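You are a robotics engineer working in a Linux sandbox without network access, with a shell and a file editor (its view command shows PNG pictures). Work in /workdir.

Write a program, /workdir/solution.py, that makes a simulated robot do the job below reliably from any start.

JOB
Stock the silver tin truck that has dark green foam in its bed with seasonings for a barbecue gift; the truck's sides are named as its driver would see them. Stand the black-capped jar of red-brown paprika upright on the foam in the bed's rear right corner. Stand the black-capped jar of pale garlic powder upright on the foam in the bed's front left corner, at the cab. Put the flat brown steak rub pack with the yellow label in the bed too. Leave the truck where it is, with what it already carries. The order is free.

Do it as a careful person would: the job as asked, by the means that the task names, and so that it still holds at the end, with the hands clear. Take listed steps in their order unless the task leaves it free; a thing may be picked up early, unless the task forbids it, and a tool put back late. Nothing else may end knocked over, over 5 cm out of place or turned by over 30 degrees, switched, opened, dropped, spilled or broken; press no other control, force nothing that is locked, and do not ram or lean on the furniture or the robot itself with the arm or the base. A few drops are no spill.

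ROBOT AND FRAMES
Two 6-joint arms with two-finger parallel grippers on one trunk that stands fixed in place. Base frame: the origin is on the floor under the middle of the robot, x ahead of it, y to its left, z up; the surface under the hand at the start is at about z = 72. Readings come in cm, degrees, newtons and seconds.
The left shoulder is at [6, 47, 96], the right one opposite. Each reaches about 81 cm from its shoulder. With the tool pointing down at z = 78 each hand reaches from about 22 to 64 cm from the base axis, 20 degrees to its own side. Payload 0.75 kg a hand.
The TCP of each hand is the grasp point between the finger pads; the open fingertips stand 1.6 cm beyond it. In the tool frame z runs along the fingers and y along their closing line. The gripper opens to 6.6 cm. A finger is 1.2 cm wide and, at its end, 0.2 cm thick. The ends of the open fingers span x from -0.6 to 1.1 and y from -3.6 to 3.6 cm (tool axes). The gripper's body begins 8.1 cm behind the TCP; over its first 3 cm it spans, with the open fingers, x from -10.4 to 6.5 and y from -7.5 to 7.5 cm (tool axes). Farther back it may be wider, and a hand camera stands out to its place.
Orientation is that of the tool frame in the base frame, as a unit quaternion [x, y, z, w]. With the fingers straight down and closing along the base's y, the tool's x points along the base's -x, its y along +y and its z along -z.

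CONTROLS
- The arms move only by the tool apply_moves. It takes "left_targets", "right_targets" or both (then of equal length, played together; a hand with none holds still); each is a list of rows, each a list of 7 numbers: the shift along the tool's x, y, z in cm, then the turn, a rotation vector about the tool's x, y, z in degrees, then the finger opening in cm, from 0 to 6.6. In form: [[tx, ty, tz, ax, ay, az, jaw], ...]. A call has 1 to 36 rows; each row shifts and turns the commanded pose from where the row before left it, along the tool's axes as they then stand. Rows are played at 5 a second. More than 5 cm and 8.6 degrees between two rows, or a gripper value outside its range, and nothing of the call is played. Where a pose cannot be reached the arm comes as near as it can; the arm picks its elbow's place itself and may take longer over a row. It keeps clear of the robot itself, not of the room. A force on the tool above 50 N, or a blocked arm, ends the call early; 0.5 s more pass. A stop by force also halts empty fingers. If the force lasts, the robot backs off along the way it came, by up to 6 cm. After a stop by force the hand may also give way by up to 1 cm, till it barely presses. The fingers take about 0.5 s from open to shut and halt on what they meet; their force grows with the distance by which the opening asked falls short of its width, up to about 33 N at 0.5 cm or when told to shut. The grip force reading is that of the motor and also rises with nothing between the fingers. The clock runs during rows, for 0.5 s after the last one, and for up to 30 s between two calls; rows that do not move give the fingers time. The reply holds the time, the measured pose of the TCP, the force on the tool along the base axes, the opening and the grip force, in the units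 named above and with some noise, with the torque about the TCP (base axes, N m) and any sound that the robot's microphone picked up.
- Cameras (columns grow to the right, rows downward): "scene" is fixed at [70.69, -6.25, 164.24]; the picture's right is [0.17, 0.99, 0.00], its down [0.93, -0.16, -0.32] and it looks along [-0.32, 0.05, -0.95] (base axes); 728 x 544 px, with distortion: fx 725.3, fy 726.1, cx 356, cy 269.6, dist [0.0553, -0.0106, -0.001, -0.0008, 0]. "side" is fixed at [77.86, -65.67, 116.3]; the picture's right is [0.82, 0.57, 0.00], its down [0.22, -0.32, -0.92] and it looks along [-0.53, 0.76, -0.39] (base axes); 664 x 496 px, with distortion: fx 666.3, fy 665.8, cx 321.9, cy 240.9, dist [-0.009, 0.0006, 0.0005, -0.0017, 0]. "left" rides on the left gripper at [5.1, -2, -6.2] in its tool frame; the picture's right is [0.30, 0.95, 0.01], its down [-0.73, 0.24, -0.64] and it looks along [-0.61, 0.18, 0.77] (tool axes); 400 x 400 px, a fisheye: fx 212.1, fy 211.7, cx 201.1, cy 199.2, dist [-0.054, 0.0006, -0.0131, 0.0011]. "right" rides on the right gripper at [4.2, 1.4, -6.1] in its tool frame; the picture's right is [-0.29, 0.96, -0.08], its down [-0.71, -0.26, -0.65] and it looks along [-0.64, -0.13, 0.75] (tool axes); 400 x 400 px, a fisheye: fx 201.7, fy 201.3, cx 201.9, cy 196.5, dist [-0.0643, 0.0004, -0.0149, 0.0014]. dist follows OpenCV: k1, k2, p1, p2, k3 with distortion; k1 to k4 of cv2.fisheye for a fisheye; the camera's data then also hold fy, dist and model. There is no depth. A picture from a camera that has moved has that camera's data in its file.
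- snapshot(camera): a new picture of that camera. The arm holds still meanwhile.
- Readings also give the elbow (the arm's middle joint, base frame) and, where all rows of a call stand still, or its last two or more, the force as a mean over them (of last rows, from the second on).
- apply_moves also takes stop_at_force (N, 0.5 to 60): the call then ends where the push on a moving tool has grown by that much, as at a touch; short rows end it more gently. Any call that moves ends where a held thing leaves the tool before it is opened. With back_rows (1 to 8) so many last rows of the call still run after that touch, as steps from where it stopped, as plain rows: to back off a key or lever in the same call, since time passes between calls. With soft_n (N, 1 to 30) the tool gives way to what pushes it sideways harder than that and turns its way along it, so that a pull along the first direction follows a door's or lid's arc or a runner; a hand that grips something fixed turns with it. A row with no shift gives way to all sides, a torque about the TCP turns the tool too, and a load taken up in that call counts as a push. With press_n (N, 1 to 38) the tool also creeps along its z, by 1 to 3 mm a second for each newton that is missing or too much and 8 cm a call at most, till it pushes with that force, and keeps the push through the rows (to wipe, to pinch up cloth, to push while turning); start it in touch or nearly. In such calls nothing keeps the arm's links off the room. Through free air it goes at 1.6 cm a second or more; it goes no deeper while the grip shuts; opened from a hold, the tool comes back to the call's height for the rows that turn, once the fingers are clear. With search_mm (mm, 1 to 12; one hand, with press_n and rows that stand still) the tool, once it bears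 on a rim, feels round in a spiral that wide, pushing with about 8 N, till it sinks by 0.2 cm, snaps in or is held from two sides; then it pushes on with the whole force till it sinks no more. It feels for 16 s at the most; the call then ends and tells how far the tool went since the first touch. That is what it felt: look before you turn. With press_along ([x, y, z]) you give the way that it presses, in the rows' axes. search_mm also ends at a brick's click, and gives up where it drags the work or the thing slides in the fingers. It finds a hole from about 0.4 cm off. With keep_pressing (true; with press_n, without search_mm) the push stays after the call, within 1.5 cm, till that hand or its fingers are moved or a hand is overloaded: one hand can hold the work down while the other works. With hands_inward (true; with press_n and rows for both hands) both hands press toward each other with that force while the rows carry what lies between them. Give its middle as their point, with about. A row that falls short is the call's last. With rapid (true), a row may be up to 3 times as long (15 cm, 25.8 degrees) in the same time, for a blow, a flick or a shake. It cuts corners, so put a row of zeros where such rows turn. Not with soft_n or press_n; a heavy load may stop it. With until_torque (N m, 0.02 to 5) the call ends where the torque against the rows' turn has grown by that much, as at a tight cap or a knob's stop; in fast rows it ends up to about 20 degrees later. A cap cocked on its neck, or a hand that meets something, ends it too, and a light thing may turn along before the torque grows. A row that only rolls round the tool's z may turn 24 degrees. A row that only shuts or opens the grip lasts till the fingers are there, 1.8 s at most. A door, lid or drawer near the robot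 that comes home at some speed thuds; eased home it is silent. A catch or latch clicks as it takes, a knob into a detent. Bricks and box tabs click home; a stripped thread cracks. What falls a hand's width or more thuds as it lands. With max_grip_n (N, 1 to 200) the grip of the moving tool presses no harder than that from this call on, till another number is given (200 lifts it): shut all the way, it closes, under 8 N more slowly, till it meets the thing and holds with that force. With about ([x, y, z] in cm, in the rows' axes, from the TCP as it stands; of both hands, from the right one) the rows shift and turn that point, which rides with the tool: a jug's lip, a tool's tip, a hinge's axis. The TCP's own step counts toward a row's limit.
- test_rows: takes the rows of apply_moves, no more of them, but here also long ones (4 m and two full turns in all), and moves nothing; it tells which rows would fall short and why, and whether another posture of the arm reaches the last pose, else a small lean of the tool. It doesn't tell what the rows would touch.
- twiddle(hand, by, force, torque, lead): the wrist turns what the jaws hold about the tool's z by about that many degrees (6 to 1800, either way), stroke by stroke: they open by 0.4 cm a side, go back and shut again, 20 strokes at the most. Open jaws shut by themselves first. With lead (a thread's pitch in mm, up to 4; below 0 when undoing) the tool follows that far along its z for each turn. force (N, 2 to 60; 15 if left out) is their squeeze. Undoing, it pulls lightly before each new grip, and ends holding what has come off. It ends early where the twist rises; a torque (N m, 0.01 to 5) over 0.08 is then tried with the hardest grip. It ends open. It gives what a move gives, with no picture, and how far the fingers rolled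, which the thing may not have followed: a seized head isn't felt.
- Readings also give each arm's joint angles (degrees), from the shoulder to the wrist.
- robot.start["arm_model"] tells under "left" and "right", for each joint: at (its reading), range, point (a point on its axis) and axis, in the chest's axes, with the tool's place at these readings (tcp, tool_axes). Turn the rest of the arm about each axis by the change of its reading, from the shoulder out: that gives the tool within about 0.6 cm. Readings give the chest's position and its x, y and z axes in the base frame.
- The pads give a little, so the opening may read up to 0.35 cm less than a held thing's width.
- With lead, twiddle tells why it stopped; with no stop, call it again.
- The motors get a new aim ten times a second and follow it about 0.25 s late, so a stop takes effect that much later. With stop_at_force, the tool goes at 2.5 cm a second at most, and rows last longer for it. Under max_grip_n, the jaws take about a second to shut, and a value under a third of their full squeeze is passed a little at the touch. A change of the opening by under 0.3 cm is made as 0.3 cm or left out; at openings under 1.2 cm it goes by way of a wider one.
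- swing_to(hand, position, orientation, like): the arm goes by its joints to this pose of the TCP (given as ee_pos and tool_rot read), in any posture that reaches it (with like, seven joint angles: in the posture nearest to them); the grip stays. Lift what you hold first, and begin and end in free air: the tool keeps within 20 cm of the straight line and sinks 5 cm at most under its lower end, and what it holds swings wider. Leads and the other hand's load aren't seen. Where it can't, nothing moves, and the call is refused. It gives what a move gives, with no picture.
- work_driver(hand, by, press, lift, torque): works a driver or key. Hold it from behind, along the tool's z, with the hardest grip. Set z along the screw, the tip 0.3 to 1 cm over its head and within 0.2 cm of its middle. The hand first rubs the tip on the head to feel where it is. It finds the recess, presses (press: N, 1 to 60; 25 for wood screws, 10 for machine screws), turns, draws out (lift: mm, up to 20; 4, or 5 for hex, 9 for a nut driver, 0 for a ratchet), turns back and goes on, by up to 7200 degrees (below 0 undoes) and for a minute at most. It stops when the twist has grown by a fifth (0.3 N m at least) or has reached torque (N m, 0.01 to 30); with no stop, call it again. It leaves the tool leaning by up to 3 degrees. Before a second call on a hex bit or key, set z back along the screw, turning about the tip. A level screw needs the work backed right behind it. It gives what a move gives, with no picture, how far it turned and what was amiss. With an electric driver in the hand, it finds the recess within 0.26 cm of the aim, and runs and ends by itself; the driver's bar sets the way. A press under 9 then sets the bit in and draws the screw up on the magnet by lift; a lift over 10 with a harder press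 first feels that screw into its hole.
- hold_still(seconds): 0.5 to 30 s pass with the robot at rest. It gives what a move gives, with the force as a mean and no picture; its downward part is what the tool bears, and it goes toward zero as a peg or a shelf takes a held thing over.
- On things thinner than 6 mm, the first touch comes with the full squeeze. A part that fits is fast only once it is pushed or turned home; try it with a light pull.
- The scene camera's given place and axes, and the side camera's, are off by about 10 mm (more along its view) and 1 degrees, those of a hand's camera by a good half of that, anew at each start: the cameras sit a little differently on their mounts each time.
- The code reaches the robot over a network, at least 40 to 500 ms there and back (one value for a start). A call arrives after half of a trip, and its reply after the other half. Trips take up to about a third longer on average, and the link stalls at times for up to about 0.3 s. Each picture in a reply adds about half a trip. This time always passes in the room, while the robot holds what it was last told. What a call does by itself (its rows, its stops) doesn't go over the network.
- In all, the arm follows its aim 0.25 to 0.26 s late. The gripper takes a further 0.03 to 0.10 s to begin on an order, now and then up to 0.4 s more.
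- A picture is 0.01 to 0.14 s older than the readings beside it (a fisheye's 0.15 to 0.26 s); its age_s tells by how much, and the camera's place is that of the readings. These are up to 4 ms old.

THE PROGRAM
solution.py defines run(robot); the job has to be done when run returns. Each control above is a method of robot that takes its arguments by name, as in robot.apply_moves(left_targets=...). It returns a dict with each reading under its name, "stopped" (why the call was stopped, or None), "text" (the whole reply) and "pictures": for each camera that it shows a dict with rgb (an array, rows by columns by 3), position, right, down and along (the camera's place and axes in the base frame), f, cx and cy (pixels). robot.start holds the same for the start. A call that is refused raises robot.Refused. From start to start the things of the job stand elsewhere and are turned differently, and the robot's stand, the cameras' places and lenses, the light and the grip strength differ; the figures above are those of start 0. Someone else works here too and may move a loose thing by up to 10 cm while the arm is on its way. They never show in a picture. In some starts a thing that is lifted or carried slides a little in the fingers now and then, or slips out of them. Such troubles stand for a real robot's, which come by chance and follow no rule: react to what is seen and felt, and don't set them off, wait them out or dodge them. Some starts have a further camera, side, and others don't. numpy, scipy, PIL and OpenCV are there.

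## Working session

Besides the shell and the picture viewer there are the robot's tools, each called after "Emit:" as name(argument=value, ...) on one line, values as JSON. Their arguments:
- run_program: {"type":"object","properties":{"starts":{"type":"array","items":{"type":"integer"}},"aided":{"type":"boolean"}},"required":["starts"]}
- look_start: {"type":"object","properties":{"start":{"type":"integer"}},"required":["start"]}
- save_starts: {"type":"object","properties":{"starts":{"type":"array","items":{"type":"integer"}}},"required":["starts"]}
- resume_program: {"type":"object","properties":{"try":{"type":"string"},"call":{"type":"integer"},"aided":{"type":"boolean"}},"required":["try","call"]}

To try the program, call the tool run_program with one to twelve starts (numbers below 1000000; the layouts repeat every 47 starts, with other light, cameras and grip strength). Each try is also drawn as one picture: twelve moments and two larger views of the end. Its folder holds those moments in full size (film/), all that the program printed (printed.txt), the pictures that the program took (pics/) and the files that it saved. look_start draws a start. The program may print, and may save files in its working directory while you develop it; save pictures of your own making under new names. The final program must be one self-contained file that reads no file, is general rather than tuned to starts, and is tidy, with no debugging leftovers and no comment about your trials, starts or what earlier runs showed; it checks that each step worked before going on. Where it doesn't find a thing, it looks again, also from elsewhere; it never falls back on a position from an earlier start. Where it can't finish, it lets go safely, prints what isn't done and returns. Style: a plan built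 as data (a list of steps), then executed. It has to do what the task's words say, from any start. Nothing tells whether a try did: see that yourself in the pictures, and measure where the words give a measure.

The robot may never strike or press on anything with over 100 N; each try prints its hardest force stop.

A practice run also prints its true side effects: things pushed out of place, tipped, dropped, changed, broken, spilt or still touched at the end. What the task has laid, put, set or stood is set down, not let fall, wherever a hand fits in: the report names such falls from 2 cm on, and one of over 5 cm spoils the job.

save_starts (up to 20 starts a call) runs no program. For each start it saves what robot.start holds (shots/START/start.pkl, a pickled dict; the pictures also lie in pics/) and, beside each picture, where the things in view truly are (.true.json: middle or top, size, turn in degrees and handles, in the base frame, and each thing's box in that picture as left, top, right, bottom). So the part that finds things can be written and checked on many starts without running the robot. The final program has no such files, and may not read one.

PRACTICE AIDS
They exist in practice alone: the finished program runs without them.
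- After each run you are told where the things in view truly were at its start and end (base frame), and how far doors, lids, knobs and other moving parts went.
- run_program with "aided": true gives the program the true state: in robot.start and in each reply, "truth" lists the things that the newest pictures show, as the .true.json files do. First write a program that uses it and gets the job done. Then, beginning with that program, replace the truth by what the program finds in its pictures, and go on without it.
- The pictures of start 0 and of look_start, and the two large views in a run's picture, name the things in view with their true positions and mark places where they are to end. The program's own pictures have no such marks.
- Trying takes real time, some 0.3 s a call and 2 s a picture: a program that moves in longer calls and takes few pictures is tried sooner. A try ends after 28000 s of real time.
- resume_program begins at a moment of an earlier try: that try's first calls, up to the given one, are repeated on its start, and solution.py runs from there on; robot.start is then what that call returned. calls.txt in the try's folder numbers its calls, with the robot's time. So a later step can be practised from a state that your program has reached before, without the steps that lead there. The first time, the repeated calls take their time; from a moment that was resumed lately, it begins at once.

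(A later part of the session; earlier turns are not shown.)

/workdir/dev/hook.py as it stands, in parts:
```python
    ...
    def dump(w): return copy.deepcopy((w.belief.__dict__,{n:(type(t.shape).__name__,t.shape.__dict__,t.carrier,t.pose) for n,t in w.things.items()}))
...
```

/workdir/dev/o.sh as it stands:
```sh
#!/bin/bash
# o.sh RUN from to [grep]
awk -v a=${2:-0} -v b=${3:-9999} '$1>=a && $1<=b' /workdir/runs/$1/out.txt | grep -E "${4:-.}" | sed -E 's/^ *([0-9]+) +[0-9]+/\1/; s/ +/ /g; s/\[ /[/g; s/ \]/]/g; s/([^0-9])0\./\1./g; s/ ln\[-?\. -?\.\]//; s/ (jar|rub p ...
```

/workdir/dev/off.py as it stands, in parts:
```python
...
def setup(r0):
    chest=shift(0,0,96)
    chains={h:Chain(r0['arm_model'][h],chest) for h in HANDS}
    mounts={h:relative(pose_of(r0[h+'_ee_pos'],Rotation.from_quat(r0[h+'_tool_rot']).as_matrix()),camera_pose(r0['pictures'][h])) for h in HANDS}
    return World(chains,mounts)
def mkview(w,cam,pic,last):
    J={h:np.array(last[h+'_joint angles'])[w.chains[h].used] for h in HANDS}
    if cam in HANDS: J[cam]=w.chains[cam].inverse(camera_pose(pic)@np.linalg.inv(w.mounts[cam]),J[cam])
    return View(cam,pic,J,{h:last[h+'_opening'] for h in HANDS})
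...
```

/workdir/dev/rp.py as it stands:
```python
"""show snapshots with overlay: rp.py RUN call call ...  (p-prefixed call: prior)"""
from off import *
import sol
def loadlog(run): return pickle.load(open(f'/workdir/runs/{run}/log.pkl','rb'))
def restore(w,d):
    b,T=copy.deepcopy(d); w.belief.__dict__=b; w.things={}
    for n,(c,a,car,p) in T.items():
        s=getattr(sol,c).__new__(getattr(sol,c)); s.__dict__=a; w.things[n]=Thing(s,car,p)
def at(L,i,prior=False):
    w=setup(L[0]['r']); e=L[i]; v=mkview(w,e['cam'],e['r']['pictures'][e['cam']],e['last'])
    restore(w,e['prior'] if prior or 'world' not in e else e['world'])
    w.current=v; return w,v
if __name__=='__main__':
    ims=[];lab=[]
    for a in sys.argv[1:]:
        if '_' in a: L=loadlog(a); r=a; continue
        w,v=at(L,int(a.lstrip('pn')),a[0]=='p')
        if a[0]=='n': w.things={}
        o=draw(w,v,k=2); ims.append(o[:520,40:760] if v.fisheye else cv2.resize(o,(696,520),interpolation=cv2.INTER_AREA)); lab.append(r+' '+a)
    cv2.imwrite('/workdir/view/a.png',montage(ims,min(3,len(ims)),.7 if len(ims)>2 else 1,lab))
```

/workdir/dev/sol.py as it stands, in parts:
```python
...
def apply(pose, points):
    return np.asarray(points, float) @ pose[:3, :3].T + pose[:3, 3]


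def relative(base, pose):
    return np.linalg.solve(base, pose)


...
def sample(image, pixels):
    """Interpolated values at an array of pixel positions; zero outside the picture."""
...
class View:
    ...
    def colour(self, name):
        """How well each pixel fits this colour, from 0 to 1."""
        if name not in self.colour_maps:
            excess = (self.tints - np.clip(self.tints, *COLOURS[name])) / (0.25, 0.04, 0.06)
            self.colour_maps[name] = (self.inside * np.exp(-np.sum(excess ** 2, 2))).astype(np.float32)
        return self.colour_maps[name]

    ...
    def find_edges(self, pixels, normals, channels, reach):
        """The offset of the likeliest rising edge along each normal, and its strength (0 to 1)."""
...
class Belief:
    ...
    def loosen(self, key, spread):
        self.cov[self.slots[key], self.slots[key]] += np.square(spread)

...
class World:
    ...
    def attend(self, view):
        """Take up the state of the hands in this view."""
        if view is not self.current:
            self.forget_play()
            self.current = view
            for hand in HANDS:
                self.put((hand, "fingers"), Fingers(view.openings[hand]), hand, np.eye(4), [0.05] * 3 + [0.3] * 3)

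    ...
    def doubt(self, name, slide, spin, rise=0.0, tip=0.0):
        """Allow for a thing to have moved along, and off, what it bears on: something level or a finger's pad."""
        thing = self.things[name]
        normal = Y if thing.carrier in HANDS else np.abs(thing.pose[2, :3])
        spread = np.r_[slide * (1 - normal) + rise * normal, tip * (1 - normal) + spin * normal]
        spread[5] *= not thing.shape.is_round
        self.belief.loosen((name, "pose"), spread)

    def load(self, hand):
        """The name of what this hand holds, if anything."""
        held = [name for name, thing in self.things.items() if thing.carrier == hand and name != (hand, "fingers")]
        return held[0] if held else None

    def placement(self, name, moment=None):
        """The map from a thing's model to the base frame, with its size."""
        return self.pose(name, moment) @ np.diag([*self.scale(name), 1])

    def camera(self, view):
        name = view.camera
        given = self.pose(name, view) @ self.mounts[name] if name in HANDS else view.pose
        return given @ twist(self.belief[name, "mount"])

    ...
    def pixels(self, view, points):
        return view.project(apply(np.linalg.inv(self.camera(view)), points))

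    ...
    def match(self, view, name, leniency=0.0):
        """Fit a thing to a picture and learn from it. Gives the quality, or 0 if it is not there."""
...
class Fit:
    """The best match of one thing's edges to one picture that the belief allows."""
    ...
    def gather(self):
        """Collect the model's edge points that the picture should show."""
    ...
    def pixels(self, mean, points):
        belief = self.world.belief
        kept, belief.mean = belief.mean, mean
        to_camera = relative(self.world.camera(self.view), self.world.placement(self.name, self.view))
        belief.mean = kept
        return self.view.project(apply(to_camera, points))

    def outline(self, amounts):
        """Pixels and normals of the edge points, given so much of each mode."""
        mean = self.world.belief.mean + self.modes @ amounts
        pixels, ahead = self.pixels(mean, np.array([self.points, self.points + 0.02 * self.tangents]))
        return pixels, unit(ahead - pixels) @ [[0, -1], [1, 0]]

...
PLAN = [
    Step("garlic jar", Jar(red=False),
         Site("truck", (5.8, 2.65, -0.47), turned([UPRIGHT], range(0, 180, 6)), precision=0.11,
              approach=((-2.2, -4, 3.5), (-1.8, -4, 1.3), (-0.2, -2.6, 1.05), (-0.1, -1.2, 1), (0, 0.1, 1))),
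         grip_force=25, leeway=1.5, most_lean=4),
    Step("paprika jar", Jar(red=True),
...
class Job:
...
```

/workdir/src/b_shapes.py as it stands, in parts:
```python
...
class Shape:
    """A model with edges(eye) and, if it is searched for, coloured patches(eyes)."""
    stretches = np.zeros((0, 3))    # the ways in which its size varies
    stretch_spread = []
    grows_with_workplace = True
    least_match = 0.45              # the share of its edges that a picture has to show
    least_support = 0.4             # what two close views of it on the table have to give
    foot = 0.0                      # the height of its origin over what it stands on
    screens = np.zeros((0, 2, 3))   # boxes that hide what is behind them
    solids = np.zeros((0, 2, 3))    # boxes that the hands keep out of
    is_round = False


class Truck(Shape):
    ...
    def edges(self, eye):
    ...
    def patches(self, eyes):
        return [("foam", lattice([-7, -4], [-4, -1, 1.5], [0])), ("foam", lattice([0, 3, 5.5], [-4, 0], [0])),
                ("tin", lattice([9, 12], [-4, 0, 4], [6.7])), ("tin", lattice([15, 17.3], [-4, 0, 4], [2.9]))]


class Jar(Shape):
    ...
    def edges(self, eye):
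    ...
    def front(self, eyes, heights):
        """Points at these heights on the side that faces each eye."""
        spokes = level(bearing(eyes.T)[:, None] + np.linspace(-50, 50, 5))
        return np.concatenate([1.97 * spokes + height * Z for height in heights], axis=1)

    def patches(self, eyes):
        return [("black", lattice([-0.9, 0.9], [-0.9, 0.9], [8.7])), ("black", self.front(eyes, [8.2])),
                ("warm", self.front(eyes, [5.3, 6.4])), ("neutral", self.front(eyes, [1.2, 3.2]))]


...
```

View /workdir/view/a.png

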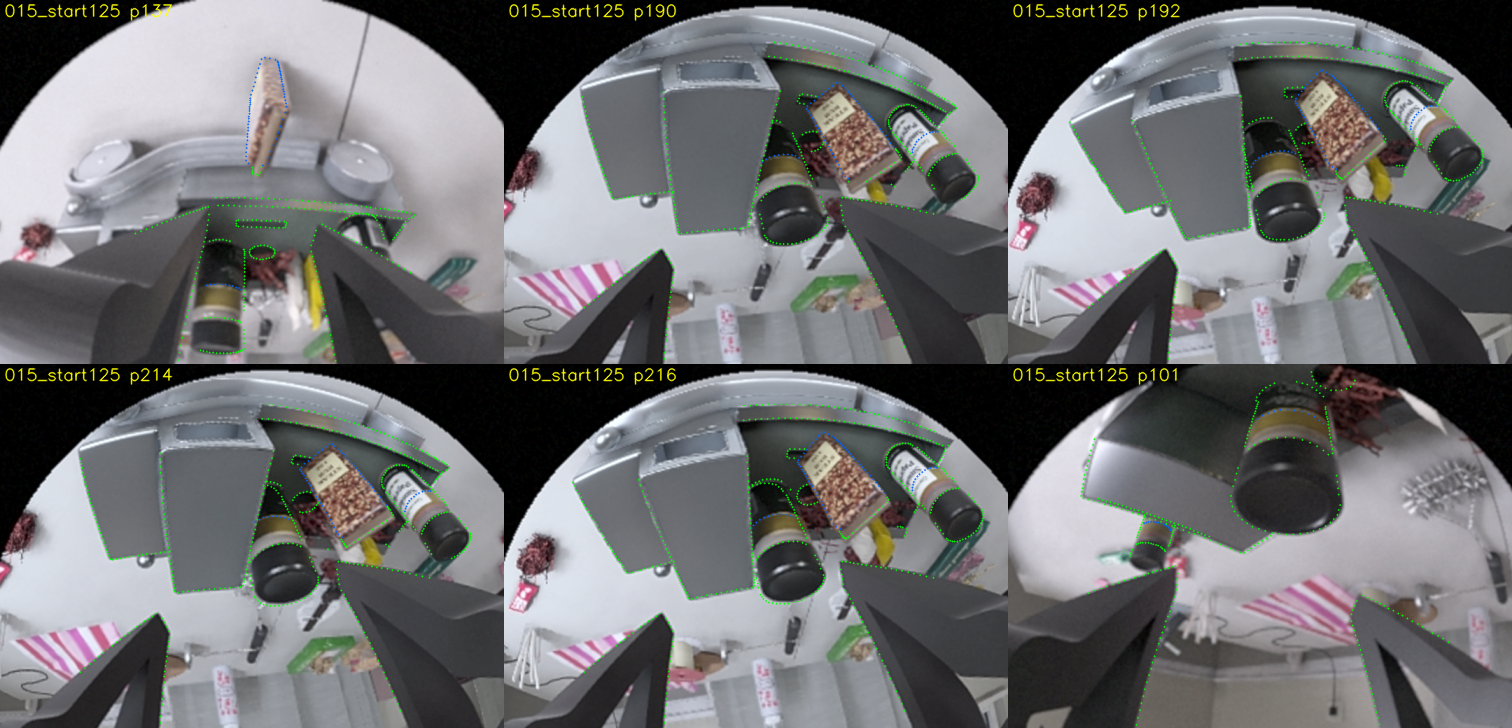

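```bash
cd /workdir/dev && cat > ex.py <<'E'
"""extract all in-bed inspections and pick views into a small pickle"""
from rp import *
import glob
out=[]
for run in [r.split('/')[-1] for p in sys.argv[2:] for r in sorted(glob.glob(f'/workdir/runs/{p}*'))]:
    try: L=loadlog(run)
    except Exception: continue
    sn=[i for i,e in enumerate(L) if e['kind']=='snap']; mode=''; seen=collections.Counter()
    r0=dict(L[0]['r']); r0['pictures']={k:{a:b for a,b in p.items() if a!='rgb'} for k,p in r0['pictures'].items()}
    for l in open(f'/workdir/runs/{run}/out.txt'):
        p=l.split()
        if len(p)>3 and p[2]=='>': mode=p[3]
        if len(p)>3 and p[2] in('insp','trk') and p[3]!='tru':
            i=max(j for j in sn if j<=int(p[0])); n=[s.name for s in PLAN if s.name.startswith(p[3])][0]
            cam={'l':'left','r':'right'}[p[4]]; js=[j for j in sn if j<=i and L[j]['cam']==cam][-(2 if p[2]=='insp' else 1):]
            seen[mode,n]+=1
            if seen[mode,n]<=(3 if mode=='pick' else 1): out.append(dict(run=run,mode=mode,name=n,js=js,r0=r0,E=[L[j] for j in js]))
pickle.dump(out,open(sys.argv[1],'wb')); print(collections.Counter((o['mode'],o['name']) for o in out))
E
OMP_NUM_THREADS=1 python3 ex.py ex.pkl 013 014 015; cat > ex1.py <<'E'
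from rp import *
def cases(mode,name=None,f='ex.pkl'):
    for o in pickle.load(open(f,'rb')):
        if o['mode']==mode and (not name or o['name'].startswith(name)):
            w=setup(o['r0']); V=[mkview(w,e['cam'],e['r']['pictures'][e['cam']],e['last']) for e in o['E']]; restore(w,o['E'][-1]['prior']); w.current=V[-1]
            if 'workplace' not in w.belief.slots: continue
            J=Job.__new__(Job); J.world=w; J.rig=None
            yield o,w,V,J
def patch(w,v,n):
    P=w.placement(n,v)[None]; eyes=(np.linalg.inv(P)@w.camera(v)[:,3])[:,:3]
    return np.array([sample(v.colour(c),w.pixels(v,pts@P[:,:3,:3].transpose(0,2,1)+P[:,None,:3,3])).mean() for c,pts in w.things[n].shape.patches(eyes)])
def per_edge(w,v,n):
    S=w.things[n].shape; pl=w.placement(n,v); eye=relative(pl,w.camera(v))[:3,3]; E=S.edges(eye); res=[]
    for e in E:
        S.edges=lambda eye,e=e:[e]; f=Fit.__new__(Fit); f.world,f.view,f.name=w,v,n
        if len(e.points): f.gather()
        if not len(e.points) or len(f.points)<2: res.append(np.nan); continue
        f.modes=np.zeros((len(w.belief.mean),1)); px,nm=f.outline(np.zeros(1)); o,s=v.find_edges(px,nm,f.channels,2); res.append(np.mean(s*(abs(o)<1.2)))
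    del S.edges; return np.array(res)
if __name__=='__main__':
  for nm in sys.argv[1:]:
    for o,w,V,J in cases('review',nm):
        n=o['name']; w.belief.loosen(("truck","pose"),[.2,0,0,0,0,0]); w.match(V[-1],'truck'); w.doubt(n,.1,2,.1,1)
        for v,j in zip(V,o['js']):
            w.attend(v); f=Fit(w,v,n); m=w.belief.mean; w.belief.mean=f.mean
            print(o['run'][9:],j,round(f.quality,2),*[f'{x:.1f}'.lstrip('0') for x in per_edge(w,v,n)],'|',*[f'{x:.1f}'.lstrip('0') for x in patch(w,v,n)]); w.belief.mean=m
E
OMP_NUM_THREADS=1 python3 ex1.py gar
```

```text
Counter({('pick', 'garlic jar'): 45, ('pick', 'paprika jar'): 45, ('pick', 'steak rub pack'): 45, ('locate', 'garlic jar'): 15, ('locate', 'paprika jar'): 15, ('locate', 'steak rub pack'): 15, ('review', 'garlic jar'): 15, ('review', 'paprika jar'): 15, ('review', 'steak rub pack'): 15, ('let_go', 'steak rub pack'): 2, ('put_down', 'steak rub pack'): 1})
16 160 0.77 1.0 .9 1.0 .9 1.0 .2 1.0 .0 | .8 .7 .8 .7
16 162 0.77 1.0 nan 1.0 .9 1.0 .3 1.0 .6 | .8 .8 .8 .7
19 188 0.74 1.0 .9 1.0 .5 1.0 .0 1.0 1.0 | .8 .8 .6 .9
19 190 0.7 1.0 .9 1.0 .4 1.0 .0 1.0 .9 | .8 .7 .7 .7
2 184 0.72 1.0 nan 1.0 .8 1.0 .0 1.0 nan | .8 1.0 .6 1.0
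2 186 0.67 1.0 nan 1.0 .6 1.0 .0 1.0 .6 | .9 .9 .7 .8
32 209 0.72 .9 nan 1.0 .9 1.0 .0 1.0 .5 | .8 .9 .9 .7
32 211 0.69 1.0 nan 1.0 .6 1.0 .0 1.0 .4 | .8 1.0 .9 .5
4 175 0.66 1.0 1.0 1.0 1.0 .5 .0 1.0 .8 | 1.0 .8 .9 .5
4 177 0.58 .7 .5 1.0 .9 .0 .0 1.0 .5 | .8 .7 1.0 .3
5 164 0.86 .9 nan 1.0 .9 1.0 .8 1.0 .0 | .9 .7 .5 .8
5 167 0.71 1.0 nan 1.0 .5 1.0 .0 1.0 .8 | 1.0 1.0 .9 .7
9 192 0.63 1.0 nan 1.0 .5 1.0 .4 1.0 .0 | .8 1.0 .7 .9
9 194 0.69 1.0 nan .9 1.0 1.0 .0 .0 .5 | 1.0 1.0 1.0 .8
104 161 0.87 1.0 nan 1.0 .9 1.0 nan 1.0 .6 | .9 1.0 1.0 .6
104 164 0.56 1.0 nan .9 .7 1.0 .0 .0 .3 | .8 .9 .9 .3
114 234 0.58 1.0 .5 1.0 .3 .8 .0 1.0 .0 | .8 1.0 .5 .9
114 237 0.67 1.0 1.0 1.0 .2 1.0 .0 1.0 .7 | .8 1.0 .7 .7
116 175 0.76 1.0 nan 1.0 .9 1.0 .1 1.0 nan | .7 .9 .8 1.0
116 178 0.77 1.0 nan 1.0 .9 1.0 .2 1.0 .5 | .8 .9 .8 .9
119 164 0.73 1.0 nan 1.0 .7 1.0 .1 1.0 .2 | .9 .9 .8 1.0
119 167 0.73 1.0 nan 1.0 .6 1.0 .1 1.0 1.0 | .9 .8 .9 .8
120 170 0.55 1.0 nan 1.0 .2 .5 .0 1.0 .0 | 1.0 .7 .5 .9
120 173 0.65 1.0 nan 1.0 .1 1.0 .1 1.0 .8 | .8 .8 .6 .7
122 203 0.62 1.0 nan 1.0 .3 .9 .0 1.0 .0 | .9 .8 .5 .7
122 206 0.67 1.0 nan 1.0 .3 1.0 .0 1.0 .8 | .8 .7 .7 .1
123 193 0.77 1.0 nan 1.0 1.0 1.0 .1 1.0 .3 | 1.0 1.0 .7 .8
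123 196 0.82 1.0 nan 1.0 .9 1.0 .9 1.0 .2 | .8 1.0 1.0 .7
125 190 0.79 1.0 nan 1.0 .9 1.0 .3 1.0 nan | .8 1.0 .7 .7
125 192 0.78 1.0 nan 1.0 .9 1.0 .2 1.0 .7 | .8 1.0 .8 .7
```

```bash
cd /workdir/dev && cat > ex2.py <<'E'
from ex1 import *
for mode in('locate','review'):
  for nm in('gar','pap'):
    print(mode,nm)
    for o,w,V,J in cases(mode,nm):
        n=o['name']; jar=w.things[n].shape; R=[]
        if mode=='review': w.belief.loosen(("truck","pose"),[.2,0,0,0,0,0]); w.match(V[-1],'truck'); w.doubt(n,.1,2,.1,1)
        for v in V: w.match(v,n)
        for view in V:
            placement = w.placement(n, view)
            eyes = relative(placement, w.camera(view))[None, :3, 3]
            label, strip = (w.pixels(view, apply(placement, jar.front(eyes, np.linspace(*span, 6)))).reshape(6, -1, 2) for span in ((1.2, 3.6), (6.0, 7.0)))
            lab=sample(view.tints, label).mean((0, 1)); raw=sample(view.tints, strip).mean(1); t=raw-np.clip(lab,-.05,.05); k=np.argmax(t@(0,1,-.5))
            R+=[f"{100*(t@(0,1,-.5))[k]:.0f} raw{(100*raw[k]).round().astype(int)} lab{(100*lab[1:]).round().astype(int)}"]
        print(' ',o['run'][9:],*R)
E
OMP_NUM_THREADS=1 python3 ex2.py | sed -E 's/ +/ /g; s/\[ /[/g'
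```

```text
locate gar
 16 2 raw[-61 5 12] lab[-1 6] 2 raw[-90 9 15] lab[2 7]
 19 2 raw[-64 5 6] lab[-1 -1] 1 raw[-98 7 13] lab[1 4]
 2 4 raw[-69 7 10] lab[0 3] 2 raw[-105 9 13] lab[3 4]
 32 2 raw[-57 4 9] lab[-2 3] 1 raw[-71 4 9] lab[0 3]
 4 3 raw[-44 5 8] lab[-3 -4] 2 raw[-95 11 12] lab[4 1]
 5 2 raw[-65 5 11] lab[-1 2] 1 raw[-98 6 12] lab[0 3]
 9 1 raw[-51 2 7] lab[-3 -1] 2 raw[-73 7 13] lab[0 3]
 104 3 raw[-48 4 11] lab[-4 1] 2 raw[-111 9 14] lab[2 3]
 114 2 raw[-62 8 11] lab[1 1] 2 raw[-84 9 14] lab[2 4]
 116 3 raw[-62 5 11] lab[-3 2] 1 raw[-90 6 13] lab[0 2]
 119 0 raw[-58 5 11] lab[0 1] 1 raw[-86 6 13] lab[0 4]
 120 2 raw[-62 6 10] lab[-1 0] -0 raw[-96 8 14] lab[1 2]
 122 2 raw[-56 6 13] lab[-1 4] -0 raw[-72 8 14] lab[3 7]
 123 3 raw[-62 3 6] lab[-2 1] 2 raw[-89 9 10] lab[3 2]
 125 2 raw[-50 4 7] lab[-2 1] 1 raw[-76 7 13] lab[1 3]
locate pap
 16 16 raw[-59 17 8] lab[-2 3] 6 raw[-77 14 9] lab[22 19]
 19 16 raw[-53 20 9] lab[-1 0] 15 raw[-60 20 10] lab[0 -1]
 2 16 raw[-60 21 13] lab[-1 1] 16 raw[-69 23 15] lab[0 2]
 32 13 raw[-47 17 12] lab[-1 1] 13 raw[-59 17 12] lab[-1 2]
 4 19 raw[-52 22 7] lab[-1 -1] 11 raw[-48 15 5] lab[1 -1]
 5 17 raw[-57 18 9] lab[-3 0] 17 raw[-81 21 13] lab[-1 2]
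 9 14 raw[-37 19 15] lab[-3 0] 18 raw[-51 21 15] lab[-3 2]
 104 16 raw[-53 19 11] lab[-3 1] 19 raw[-67 23 15] lab[-2 2]
 114 18 raw[-41 19 11] lab[-4 1] 20 raw[-58 23 13] lab[-3 1]
 116 16 raw[-46 20 13] lab[-3 1] 15 raw[-50 17 12] lab[-3 2]
 119 18 raw[-47 19 11] lab[-3 1] 18 raw[-54 22 14] lab[-2 2]
 120 11 raw[-43 12 7] lab[-1 2] 11 raw[-49 14 8] lab[-1 2]
 122 12 raw[-40 14 11] lab[-2 3] 13 raw[-61 21 17] lab[2 5]
 123 18 raw[-47 20 7] lab[-1 1] 11 raw[-42 13 5] lab[0 1]
 125 19 raw[-33 17 9] lab[-5 2] 19 raw[-43 20 12] lab[-5 2]
review gar
 16 6 raw[-28 4 9] lab[-4 9] 4 raw[-30 5 10] lab[-2 13]
 19 1 raw[-50 4 9] lab[1 7] -1 raw[-45 5 9] lab[4 10]
 2 2 raw[-37 4 8] lab[-1 4] -2 raw[-36 4 9] lab[4 7]
 32 3 raw[-30 0 8] lab[-8 3] 3 raw[-41 3 10] lab[-2 8]
 4 0 raw[-101 9 13] lab[10 15] 0 raw[-80 11 16] lab[33 12]
 5 5 raw[-43 1 6] lab[-6 5] 1 raw[-44 4 11] lab[0 4]
 9 0 raw[-24 1 9] lab[-1 8] -8 raw[-60 1 13] lab[9 9]
 104 0 raw[-49 4 13] lab[0 13] -3 raw[-88 6 13] lab[8 13]
 114 1 raw[-48 0 7] lab[-2 3] -2 raw[-35 4 10] lab[4 10]
 116 3 raw[-15 4 8] lab[-3 0] 2 raw[-32 5 9] lab[-1 2]
 119 2 raw[-31 4 13] lab[-1 6] 0 raw[-36 6 17] lab[0 9]
 120 2 raw[-44 0 8] lab[-3 4] -1 raw[-37 4 12] lab[1 11]
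 122 -2 raw[-44 -1 11] lab[-2 8] -6 raw[-37 3 13] lab[6 19]
 123 5 raw[-35 1 7] lab[-5 7] 4 raw[-38 2 8] lab[-3 11]
 125 8 raw[-7 4 6] lab[-7 5] 10 raw[-10 6 7] lab[-5 8]
review pap
 16 26 raw[-56 24 11] lab[-6 7] 19 raw[-92 24 13] lab[1 9]
 19 18 raw[-56 20 11] lab[-3 1] 17 raw[-85 21 12] lab[0 3]
 2 22 raw[-61 25 10] lab[-1 1] 17 raw[-99 24 10] lab[3 2]
 32 20 raw[-58 20 11] lab[-4 3] 18 raw[-89 21 15] lab[-2 6]
 4 21 raw[-59 26 11] lab[-1 0] 14 raw[-89 26 21] lab[4 5]
 5 25 raw[-51 23 10] lab[-8 3] 17 raw[-75 18 8] lab[-1 4]
 9 23 raw[-37 20 10] lab[-9 5] 19 raw[-70 21 11] lab[-2 5]
 104 25 raw[-61 24 12] lab[-4 5] 17 raw[-99 25 16] lab[2 7]
 114 20 raw[-47 25 13] lab[-1 0] 20 raw[-82 23 12] lab[0 8]
 116 23 raw[-53 22 12] lab[-8 4] 17 raw[-88 18 8] lab[-2 4]
 119 22 raw[-48 22 15] lab[-6 4] 14 raw[-69 19 13] lab[0 7]
 120 22 raw[-58 22 14] lab[-9 4] 19 raw[-86 21 13] lab[-2 5]
 122 18 raw[-49 21 14] lab[-2 5] 14 raw[-80 23 13] lab[5 12]
 123 23 raw[-44 22 11] lab[-6 2] 25 raw[-40 26 9] lab[-4 -1]
 125 21 raw[-38 20 9] lab[-5 0] 19 raw[-70 20 10] lab[-4 2]
```

```bash
cd /workdir/dev && OMP_NUM_THREADS=1 python3 ex1.py ste | sed 's/ nan//g'; W=130 ./o.sh 015_start122 195 330 | head -40
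```

```text
16 171 0.51 .7 .0 .0 .4 1.0 1.0 1.0 .7 .1 1.0 .0 .7 | .4 .9 1.0 .7
16 173 0.65 .6 1.0 .2 .6 1.0 1.0 .9 .9 1.0 .9 .0 .0 | 1.0 1.0 1.0 1.0
19 202 0.57 .3 1.0 .0 .1 .2 .6 1.0 .9 .9 1.0 .7 .6 1.0 .1 | .8 .2 .5 1.0
19 205 0.54 .4 .2 .0 .3 1.0 1.0 .9 .8 .9 .7 1.0 | .5 1.0 .9 .6
2 195 0.5 .1 .8 .0 .0 .1 1.0 1.0 .9 1.0 .8 .7 1.0 .0 .0 | .8 .3 1.0 .8
2 197 0.66 .7 1.0 .6 .2 1.0 1.0 .8 .9 1.0 1.0 1.0 .5 | .7 1.0 1.0 .8
32 220 0.53 .0 .2 .0 1.0 .9 1.0 1.0 1.0 1.0 .0 | .7 1.0 1.0 .5
32 222 0.64 .5 .5 .3 .3 .9 .9 1.0 .3 .0 1.0 | 1.0 .7 1.0 1.0
4 184 0.63 .5 .0 .5 .4 .2 1.0 1.0 .5 .8 .9 1.0 .0 1.0 1.0 | .6 .3 1.0 .5
4 187 0.62 .7 1.0 .5 .0 1.0 .7 1.0 .8 1.0 .0 .0 | .8 .4 .5 1.0
5 179 0.54 .4 .0 1.0 .0 .2 .8 .9 .9 1.0 1.0 .5 1.0 .0 1.0 | .8 .7 .8 1.0
5 181 0.64 .6 .0 1.0 .1 .7 .9 1.0 .7 1.0 .7 .8 1.0 .0 1.0 | .6 .6 1.0 .9
9 200 0.59 .7 .2 .5 .2 .9 1.0 .8 1.0 .6 1.0 1.0 | .7 1.0 1.0 .7
9 202 0.64 .3 1.0 .5 .8 1.0 1.0 .9 .4 1.0 .0 .7 .9 .7 | 1.0 1.0 1.0 1.0
104 170 0.54 .2 .5 1.0 .1 .1 1.0 1.0 .8 .9 .8 .9 1.0 1.0 .0 | .8 .9 .8 1.0
104 172 0.57 .6 .0 .7 .4 1.0 1.0 .6 .6 1.0 .3 1.0 .0 | .4 .2 1.0 1.0
114 249 0.63 .5 .0 .3 .1 .7 .0 .9 1.0 .9 1.0 1.0 .5 | .7 .7 .5 1.0
114 251 0.54 .4 .0 1.0 .3 .0 1.0 1.0 .0 .8 .9 .6 1.0 1.0 .0 | .6 1.0 1.0 .5
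116 190 0.5 .3 1.0 .1 .4 .7 1.0 .3 1.0 1.0 1.0 1.0 1.0 | .8 .7 1.0 .9
116 192 0.55 .6 .0 .0 .4 1.0 1.0 .9 .6 .7 1.0 .0 1.0 | .6 1.0 .8 .8
119 176 0.51 .6 .0 .3 .0 .9 1.0 .5 1.0 .5 1.0 1.0 .0 | .5 1.0 1.0 1.0
119 179 0.55 1.0 .9 .7 .6 .0 .0 .3 .4 1.0 1.0 .9 1.0 | 1.0 .8 1.0 1.0
120 185 0.52 .3 .0 .0 .0 .8 .0 1.0 1.0 .8 1.0 .7 .0 | .9 .4 .8 .9
120 188 0.63 .6 .0 .7 .1 1.0 1.0 .7 1.0 .7 1.0 1.0 .0 | .4 .6 .9 .8
122 218 0.58 .7 .0 .0 .2 1.0 1.0 .7 .9 1.0 1.0 1.0 1.0 | .4 .7 .7 .7
122 221 0.55 .5 .0 .1 .6 1.0 1.0 1.0 .8 .3 .0 .0 .7 | .2 .3 .6 .6
123 204 0.54 .4 .0 .3 .0 .8 .7 1.0 1.0 .3 1.0 .6 1.0 | .8 .6 .8 1.0
123 207 0.56 .6 .0 .2 .0 1.0 1.0 .7 1.0 .5 1.0 1.0 .0 | .8 1.0 1.0 .8
125 598 0.55 .0 .7 .0 .1 1.0 1.0 1.0 1.0 .4 1.0 .3 1.0 | .9 .8 .8 .8
125 601 0.62 .6 1.0 .2 .1 .8 .9 1.0 1.0 1.0 .8 .0 | .7 .5 1.0 1.0
196 pat ste .89 est[2.44 -2.24 -.12] ln0
196 > let_go right truck
200 pat ste .74 est[2.5 -2.29 -.12] ln0
200 > review garlic
206 insp gar r .50 [.31 .31 .34 .56] est[6.23 2.97 -.57] ln3 [1. 2.]
206 > review paprika
213 insp pap l 1.02 [1.02 1. .94 .56] est[-5.42 -2.33 -.3] ln2 [-4. -2.]
213 > review steak
221 insp ste r .00 [.22 .23 .2 .2] est[2.5 -2.29 -.12] ln0 [-3. -2.]
221 !! the steak is no longer where it was put
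221 > locate steak
231 find ste [.46 .25 .23 . .89 1.22 .75 . .34 .28 . .] est[-1.14 -31. -3.59] ln90
236 insp ste r .00 [. . . .] est[-1.14 -31.03 -3.5] ln90 [-3. -2.]
239 find ste [1.21 . .23 . .98 1.21 .98 1.17 .34 .31 .26 .13] est[-1.11 -31.01 -3.59] ln90
244 insp ste r .00 [.18 .18 . .] est[-1.11 -31.04 -3.5] ln90 [-3. -2.]
247 find ste [.72 . . .23 .98 .96 .88 .79 .28 . .39 .] est[-4.33 -31.32 -3.88] ln90
252 insp ste r .00 [.11 .33 .18 .43] est[-4.33 -31.33 -3.83] ln90 [-3. -2.]
256 find ste [. . . .72 .9 .48 .75 .69 .33 .35 . .19] est[-7.05 -31.34 -3.89] ln90
261 insp ste l .00 [.43 .43 .37 .37] est[-7.04 -31.37 -3.84] ln90 [-3. -2.]
266 find ste [. . . .75 .96 .86 .85 1.07 .29 .35 . .99] est[-20.28 -31.24 -4.01] ln90
276 insp ste l .00 [. . . .] est[-20.26 -31.27 -3.99] ln90 [-3. -2.]
279 find ste [. . .74 . 1.41 1.14 .85 1.03 .54 .21 .22 .08] est[-3.98 -31.31 -3.69] ln90
286 insp ste r .00 [.23 .23 .21 .49] est[-3.97 -31.37 -3.64] ln90 [-3. -2.]
291 find ste [. . . . 1.14 .86 1.27 1.34 .21 .22 .09 .8] est[-17.83 -31.17 -3.96] ln90
296 insp ste l .00 [. . . .] est[-17.93 -31.08 -4.] ln90 [-3. -2.]
301 find ste [. . 1.69 . 1.13 .96 .81 1.25 .21 .22 .43 .09] est[2.48 -2.23 .02] ln12
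307 insp ste r .78 [.78 .77 .8 .76] est[2.67 -2.18 .25] ln1 [-3. -2.]
307 > review steak
311 insp ste r .00 [.22 .22 .25 .25] est[2.64 -2.2 .24] ln1 [-3. -2.]
311 !! the steak is no longer where it was put
311 > locate steak
321 find ste [.53 . .1 . .82 .78 .37 1.06 .31 .22 . .14] est[1.12 -31.53 -3.99] ln90
329 insp ste l .00 [.45 .46 .47 .48] est[1.12 -31.52 -3.99] ln90 [-3. -2.]
```

```bash
cd /workdir/dev && OMP_NUM_THREADS=1 python3 rp.py 015_start122 p218 p221 p203 p252 p286 p329;  W=130 ./o.sh 015_start114 70 260 | grep -v settle | head -70
```

```text
71 trk gar l .64 [.64 .66] est[-16.27 -8.96 -4.34] ln0
73 trk gar l .72 [.72 .73] est[-16.23 -8.95 -4.34] ln0
75 trk gar l .75 [.75 .74] est[-16.26 -8.99 -4.35] ln0
79 pat gar .97 est[-16.23 -9.01 -2.31] ln0
79 > put_down left
82 pat gar .82 est[3.15 -1.39 6.89] ln1
84 pat gar .82 est[3.52 -1.47 3.17] ln0
86 pat gar .84 est[3.89 -1.35 .7] ln0
88 pat gar .86 est[5.41 -.01 .54] ln0
90 pat gar .86 est[5.58 1.34 .49] ln0
92 pat gar .87 est[5.6 2.73 .49] ln0
94 pat gar .86 est[5.58 2.52 1.45] ln0
105 pat gar .83 [-.1 -. -. -.1 6. .5] est[4.94 2.36 -.22] ln6
105 > let_go left truck
109 trk tru l .59 [.28 .67 .69] 
109 pat gar .79 [.2 . . -2. 1.1 -.4] est[5.54 2.4 -.19] ln8
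109 grip gar ideal 1.86 right 18 8.52 4.03
109 grip gar 6.33 right 32 9.20 4.03
109 grip gar 5.02 right 32 8.00 4.03
109 > pick garlic
115 trk gar r .78 [.69 .88] est[5.64 2.61 -.22] ln7
117 trk gar r .96 [.96 .93] est[5.62 2.61 -.21] ln7
119 trk gar r .63 [.63 .7] est[5.65 2.57 -.21] ln7
123 pat none
123 trk gar r .33 [.33 .35 .32] est[5.79 2.79 1.82] ln7
123 > put_down right
127 pat gar .75 est[-3.26 -19.35 3.59] ln0
129 pat gar .75 est[-3.54 -19.22 -.91] ln0
131 pat gar .75 est[-3.39 -19.35 -2.96] ln0
134 pat gar .75 est[-3.62 -19.18 -4.42] ln0
134 > let_go right table
138 pat gar .61 [. -. -. 1.9 .3 .5] est[-3.67 -19.19 -4.47] ln2
138 grip gar ideal 1.90 right 18 8.49 4.01
138 grip gar 1.96 right 18 8.49 4.01
138 > pick garlic
142 trk gar r .70 [.7 .73] est[-3.81 -19.25 -4.41] ln0
144 trk gar r .73 [.73 .72] est[-3.84 -19.24 -4.4] ln0
147 trk gar r .72 [.72 .73] est[-3.8 -19.26 -4.4] ln0
151 pat gar .98 est[-3.8 -19.28 -2.6] ln0
151 > put_down right
154 pat gar .79 est[3.21 -1.53 7.4] ln0
156 pat gar .80 est[3.64 -1.46 3.04] ln1
158 pat gar .74 est[3.67 -1.48 .89] ln0
160 pat gar .73 est[5.27 -.05 .41] ln1
162 pat gar .77 est[5.63 1.47 .62] ln0
164 pat gar .77 est[5.55 2.52 .43] ln0
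166 pat gar .78 est[5.69 2.85 1.72] ln0
173 pat gar .66 est[4.87 2.88 -.18] ln3
173 > let_go right truck
177 pat gar .73 est[5.38 2.78 -.24] ln3
177 grip pap ideal .00 left 25 8.49 4.28
177 grip pap .27 right 32 8.53 4.28
177 > pick paprika
181 trk pap r .53 [.53 .4] est[22.35 -1.64 -4.31] ln0
183 trk pap r .57 [.57 .57] est[22.38 -1.63 -4.31] ln0
185 trk pap r .56 [.56 .55] est[22.42 -1.61 -4.31] ln0
189 pat pap .95 [. -.1 -.1 . -. .] est[22.49 -1.5 -2.43] ln0
189 > put_down right
193 pat pap .91 est[-5.26 -2.23 7.86] ln0
195 pat pap .90 est[-5.02 -2.4 2.99] ln1
197 pat pap .91 est[-5.03 -2.22 1.49] ln0
200 pat pap .89 est[-5.33 -2.21 -.21] ln0
200 > let_go right truck
204 pat pap .78 [-.1 -. -. -.7 -2. .] est[-5. -2.3 -.22] ln2
204 grip ste ideal .03 right 25 6.58 1.12
204 grip ste .26 right 18 6.54 1.12
204 > pick steak
209 trk ste r .63 [.63 .63] est[17.28 -20.22 -4.45] ln0
211 trk ste r .61 [.61 .59] est[17.32 -20.23 -4.44] ln0
213 trk ste r .51 [.51 .54] est[17.29 -20.29 -4.45] ln0
```

View /workdir/view/a.png

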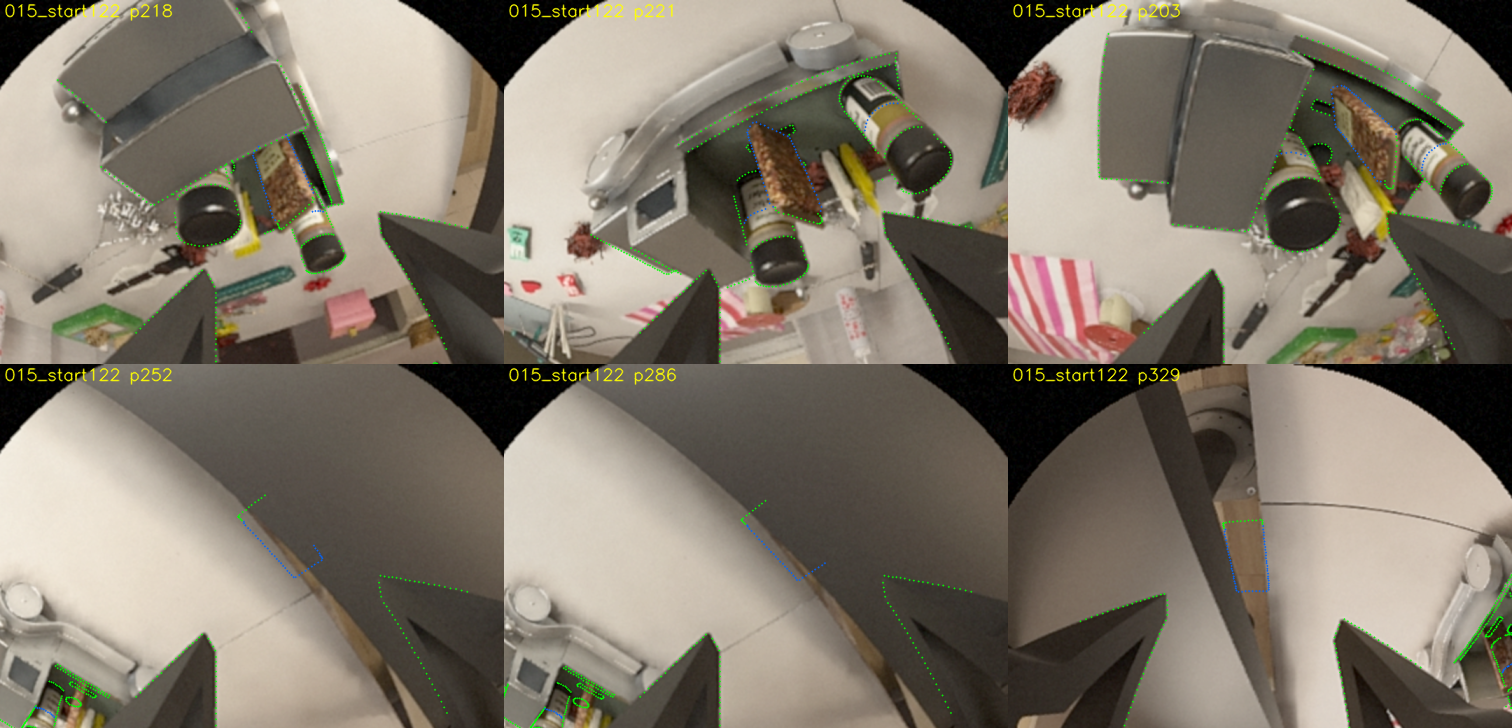

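```bash
cd /workdir/dev && W=230 ./o.sh 015_start114 0 175 'settle|cal|grip gar|trk tru'; cat jl.py; OMP_NUM_THREADS=1 python3 jl.py 015_start114 91 106;  OMP_NUM_THREADS=1 python3 rp.py 015_start114 92 94 105 164 166 173
```

```text
18 cal left .88 [-3.14]
33 cal right .79 [-3.34]
67 grip gar ideal 2.06 right 18 8.47 4.01
67 grip gar 4.13 left 46 8.61 4.01
72 settle [-.8 -.2 -1.9]
74 settle [.4 -.4 -.6]
76 settle [1.1 .4 2.]
83 settle [.5 .8 -1.3]
85 settle [-.5 .4 1.5]
87 settle [-.2 . .6]
89 settle [.6 .5 .1]
91 settle [-.3 -.7 .3]
93 settle [.5 -.5 -.5]
103 settle [1.1 -2.3 4.5] [-2.3 2. -4.] [-1. 3.1 -3.8] [-1.4 .1 -.9] [.2 -1.6 1.9] [2.6 -1.2 3.7] [-1.2 1. -1.7] [-1.1 1.6 -1.5] [.7 .1 .2]
109 trk tru l .59 [.28 .67 .69] 
109 grip gar ideal 1.86 right 18 8.52 4.03
109 grip gar 6.33 right 32 9.20 4.03
109 grip gar 5.02 right 32 8.00 4.03
116 settle [-. .5 -.1]
118 settle [1.8 .6 2.3]
120 settle [.1 -1.2 -.7]
128 settle [-1.1 -1.5 .1]
130 settle [-.2 .4 -.4]
132 settle [1. -.4 .8]
138 grip gar ideal 1.90 right 18 8.49 4.01
138 grip gar 1.96 right 18 8.49 4.01
143 settle [-.6 .3 -.1]
146 settle [1.9 -1.6 -.4] [1.2 1. 1.8]
148 settle [-1.1 -.7 -.6]
155 settle [.1 1.5 .3]
157 settle [1.1 -1.8 -.6]
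159 settle [1.1 -1.2 1.7]
161 settle [-.8 1.3 -.7]
163 settle [1.8 -.5 1.2]
165 settle [-2.7 .4 -2.7]
171 settle [2.7 -.3 2.1] [1.5 1.6 2.2] [-2.2 1. -.5] [.7 -1. .3] [.2 .4 .6]
from rp import *
L=loadlog(sys.argv[1]); a,b=map(int,sys.argv[2:4])
for i in range(a,b+1):
    e=L[i]
    if e['kind']=='go':
        h=[k for k in e['k'] if 'targets' in k][0][:-8]; r=e['r']; rows=np.array(e['k'][h+'_targets'])
        print(i,h[0],len(rows),np.delete(r[h+'_joint angles'],2),r[h+'_ee_pos'],r[h+'_contact_force'],r[h+'_opening'],r['stopped'] or '', r['text'][:110].replace('\n',' ') if 'short' in r['text'] or 'reach' in r['text'] else '')
91 l 5 [ 47.5  59.9  46.7  16.1  24.9 -24.8] [53.38, -8.25, 84.46] [-23.2, 22.3, 2.1] 3.94  
93 l 4 [ 47.5  58.4  48.   16.9  24.7 -25.3] [53.23, -8.17, 85.41] [24.9, -25.0, -6.7] 3.94  
95 l 4 [ 47.7  59.5  48.3  16.1  23.8 -25. ] [53.17, -8.08, 84.02] [-11.2, 12.8, 5.0] 3.94  
96 l 3 [ 47.7  59.4  47.2  15.8  23.9 -24.6] [53.38, -8.4, 84.89] [-20.4, 22.6, 3.2] 3.94  
97 l 3 [ 47.7  59.4  47.1  16.3  24.  -24.7] [53.32, -8.47, 84.87] [-9.3, 8.9, 2.9] 3.94  
98 l 3 [ 47.5  59.5  47.4  16.8  24.2 -25.6] [53.38, -8.22, 84.57] [3.5, -5.4, 1.5] 3.94  
99 l 3 [ 47.6  59.6  47.4  16.3  24.6 -25. ] [53.28, -8.15, 84.28] [-9.4, 10.9, 2.7] 3.94  
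100 l 3 [ 47.7  59.7  47.4  16.   24.8 -24.7] [53.09, -8.22, 84.09] [-13.3, 14.2, 4.0] 3.94  
101 l 3 [ 47.6  59.9  46.3  16.   25.1 -24.8] [53.36, -8.4, 84.65] [-19.1, 19.1, 2.5] 3.94  
102 l 3 [ 47.6  59.9  46.3  16.   25.  -24.6] [53.37, -8.41, 84.63] [-4.0, 1.9, 2.6] 3.94  
103 l 3 [ 47.6  59.9  46.5  16.2  25.4 -24.9] [53.26, -8.34, 84.45] [-4.9, 4.0, 2.2] 3.94  
104 l 8 [ 47.6  60.2  48.2  17.1  22.3 -26. ] [53.37, -8.23, 83.64] [4.5, -3.8, 8.0] 3.94  
106 l 3 [ 47.7  60.4  48.9  17.1  22.2 -26. ] [53.12, -8.03, 82.83] [5.4, -4.0, 4.7] 5.02  
```

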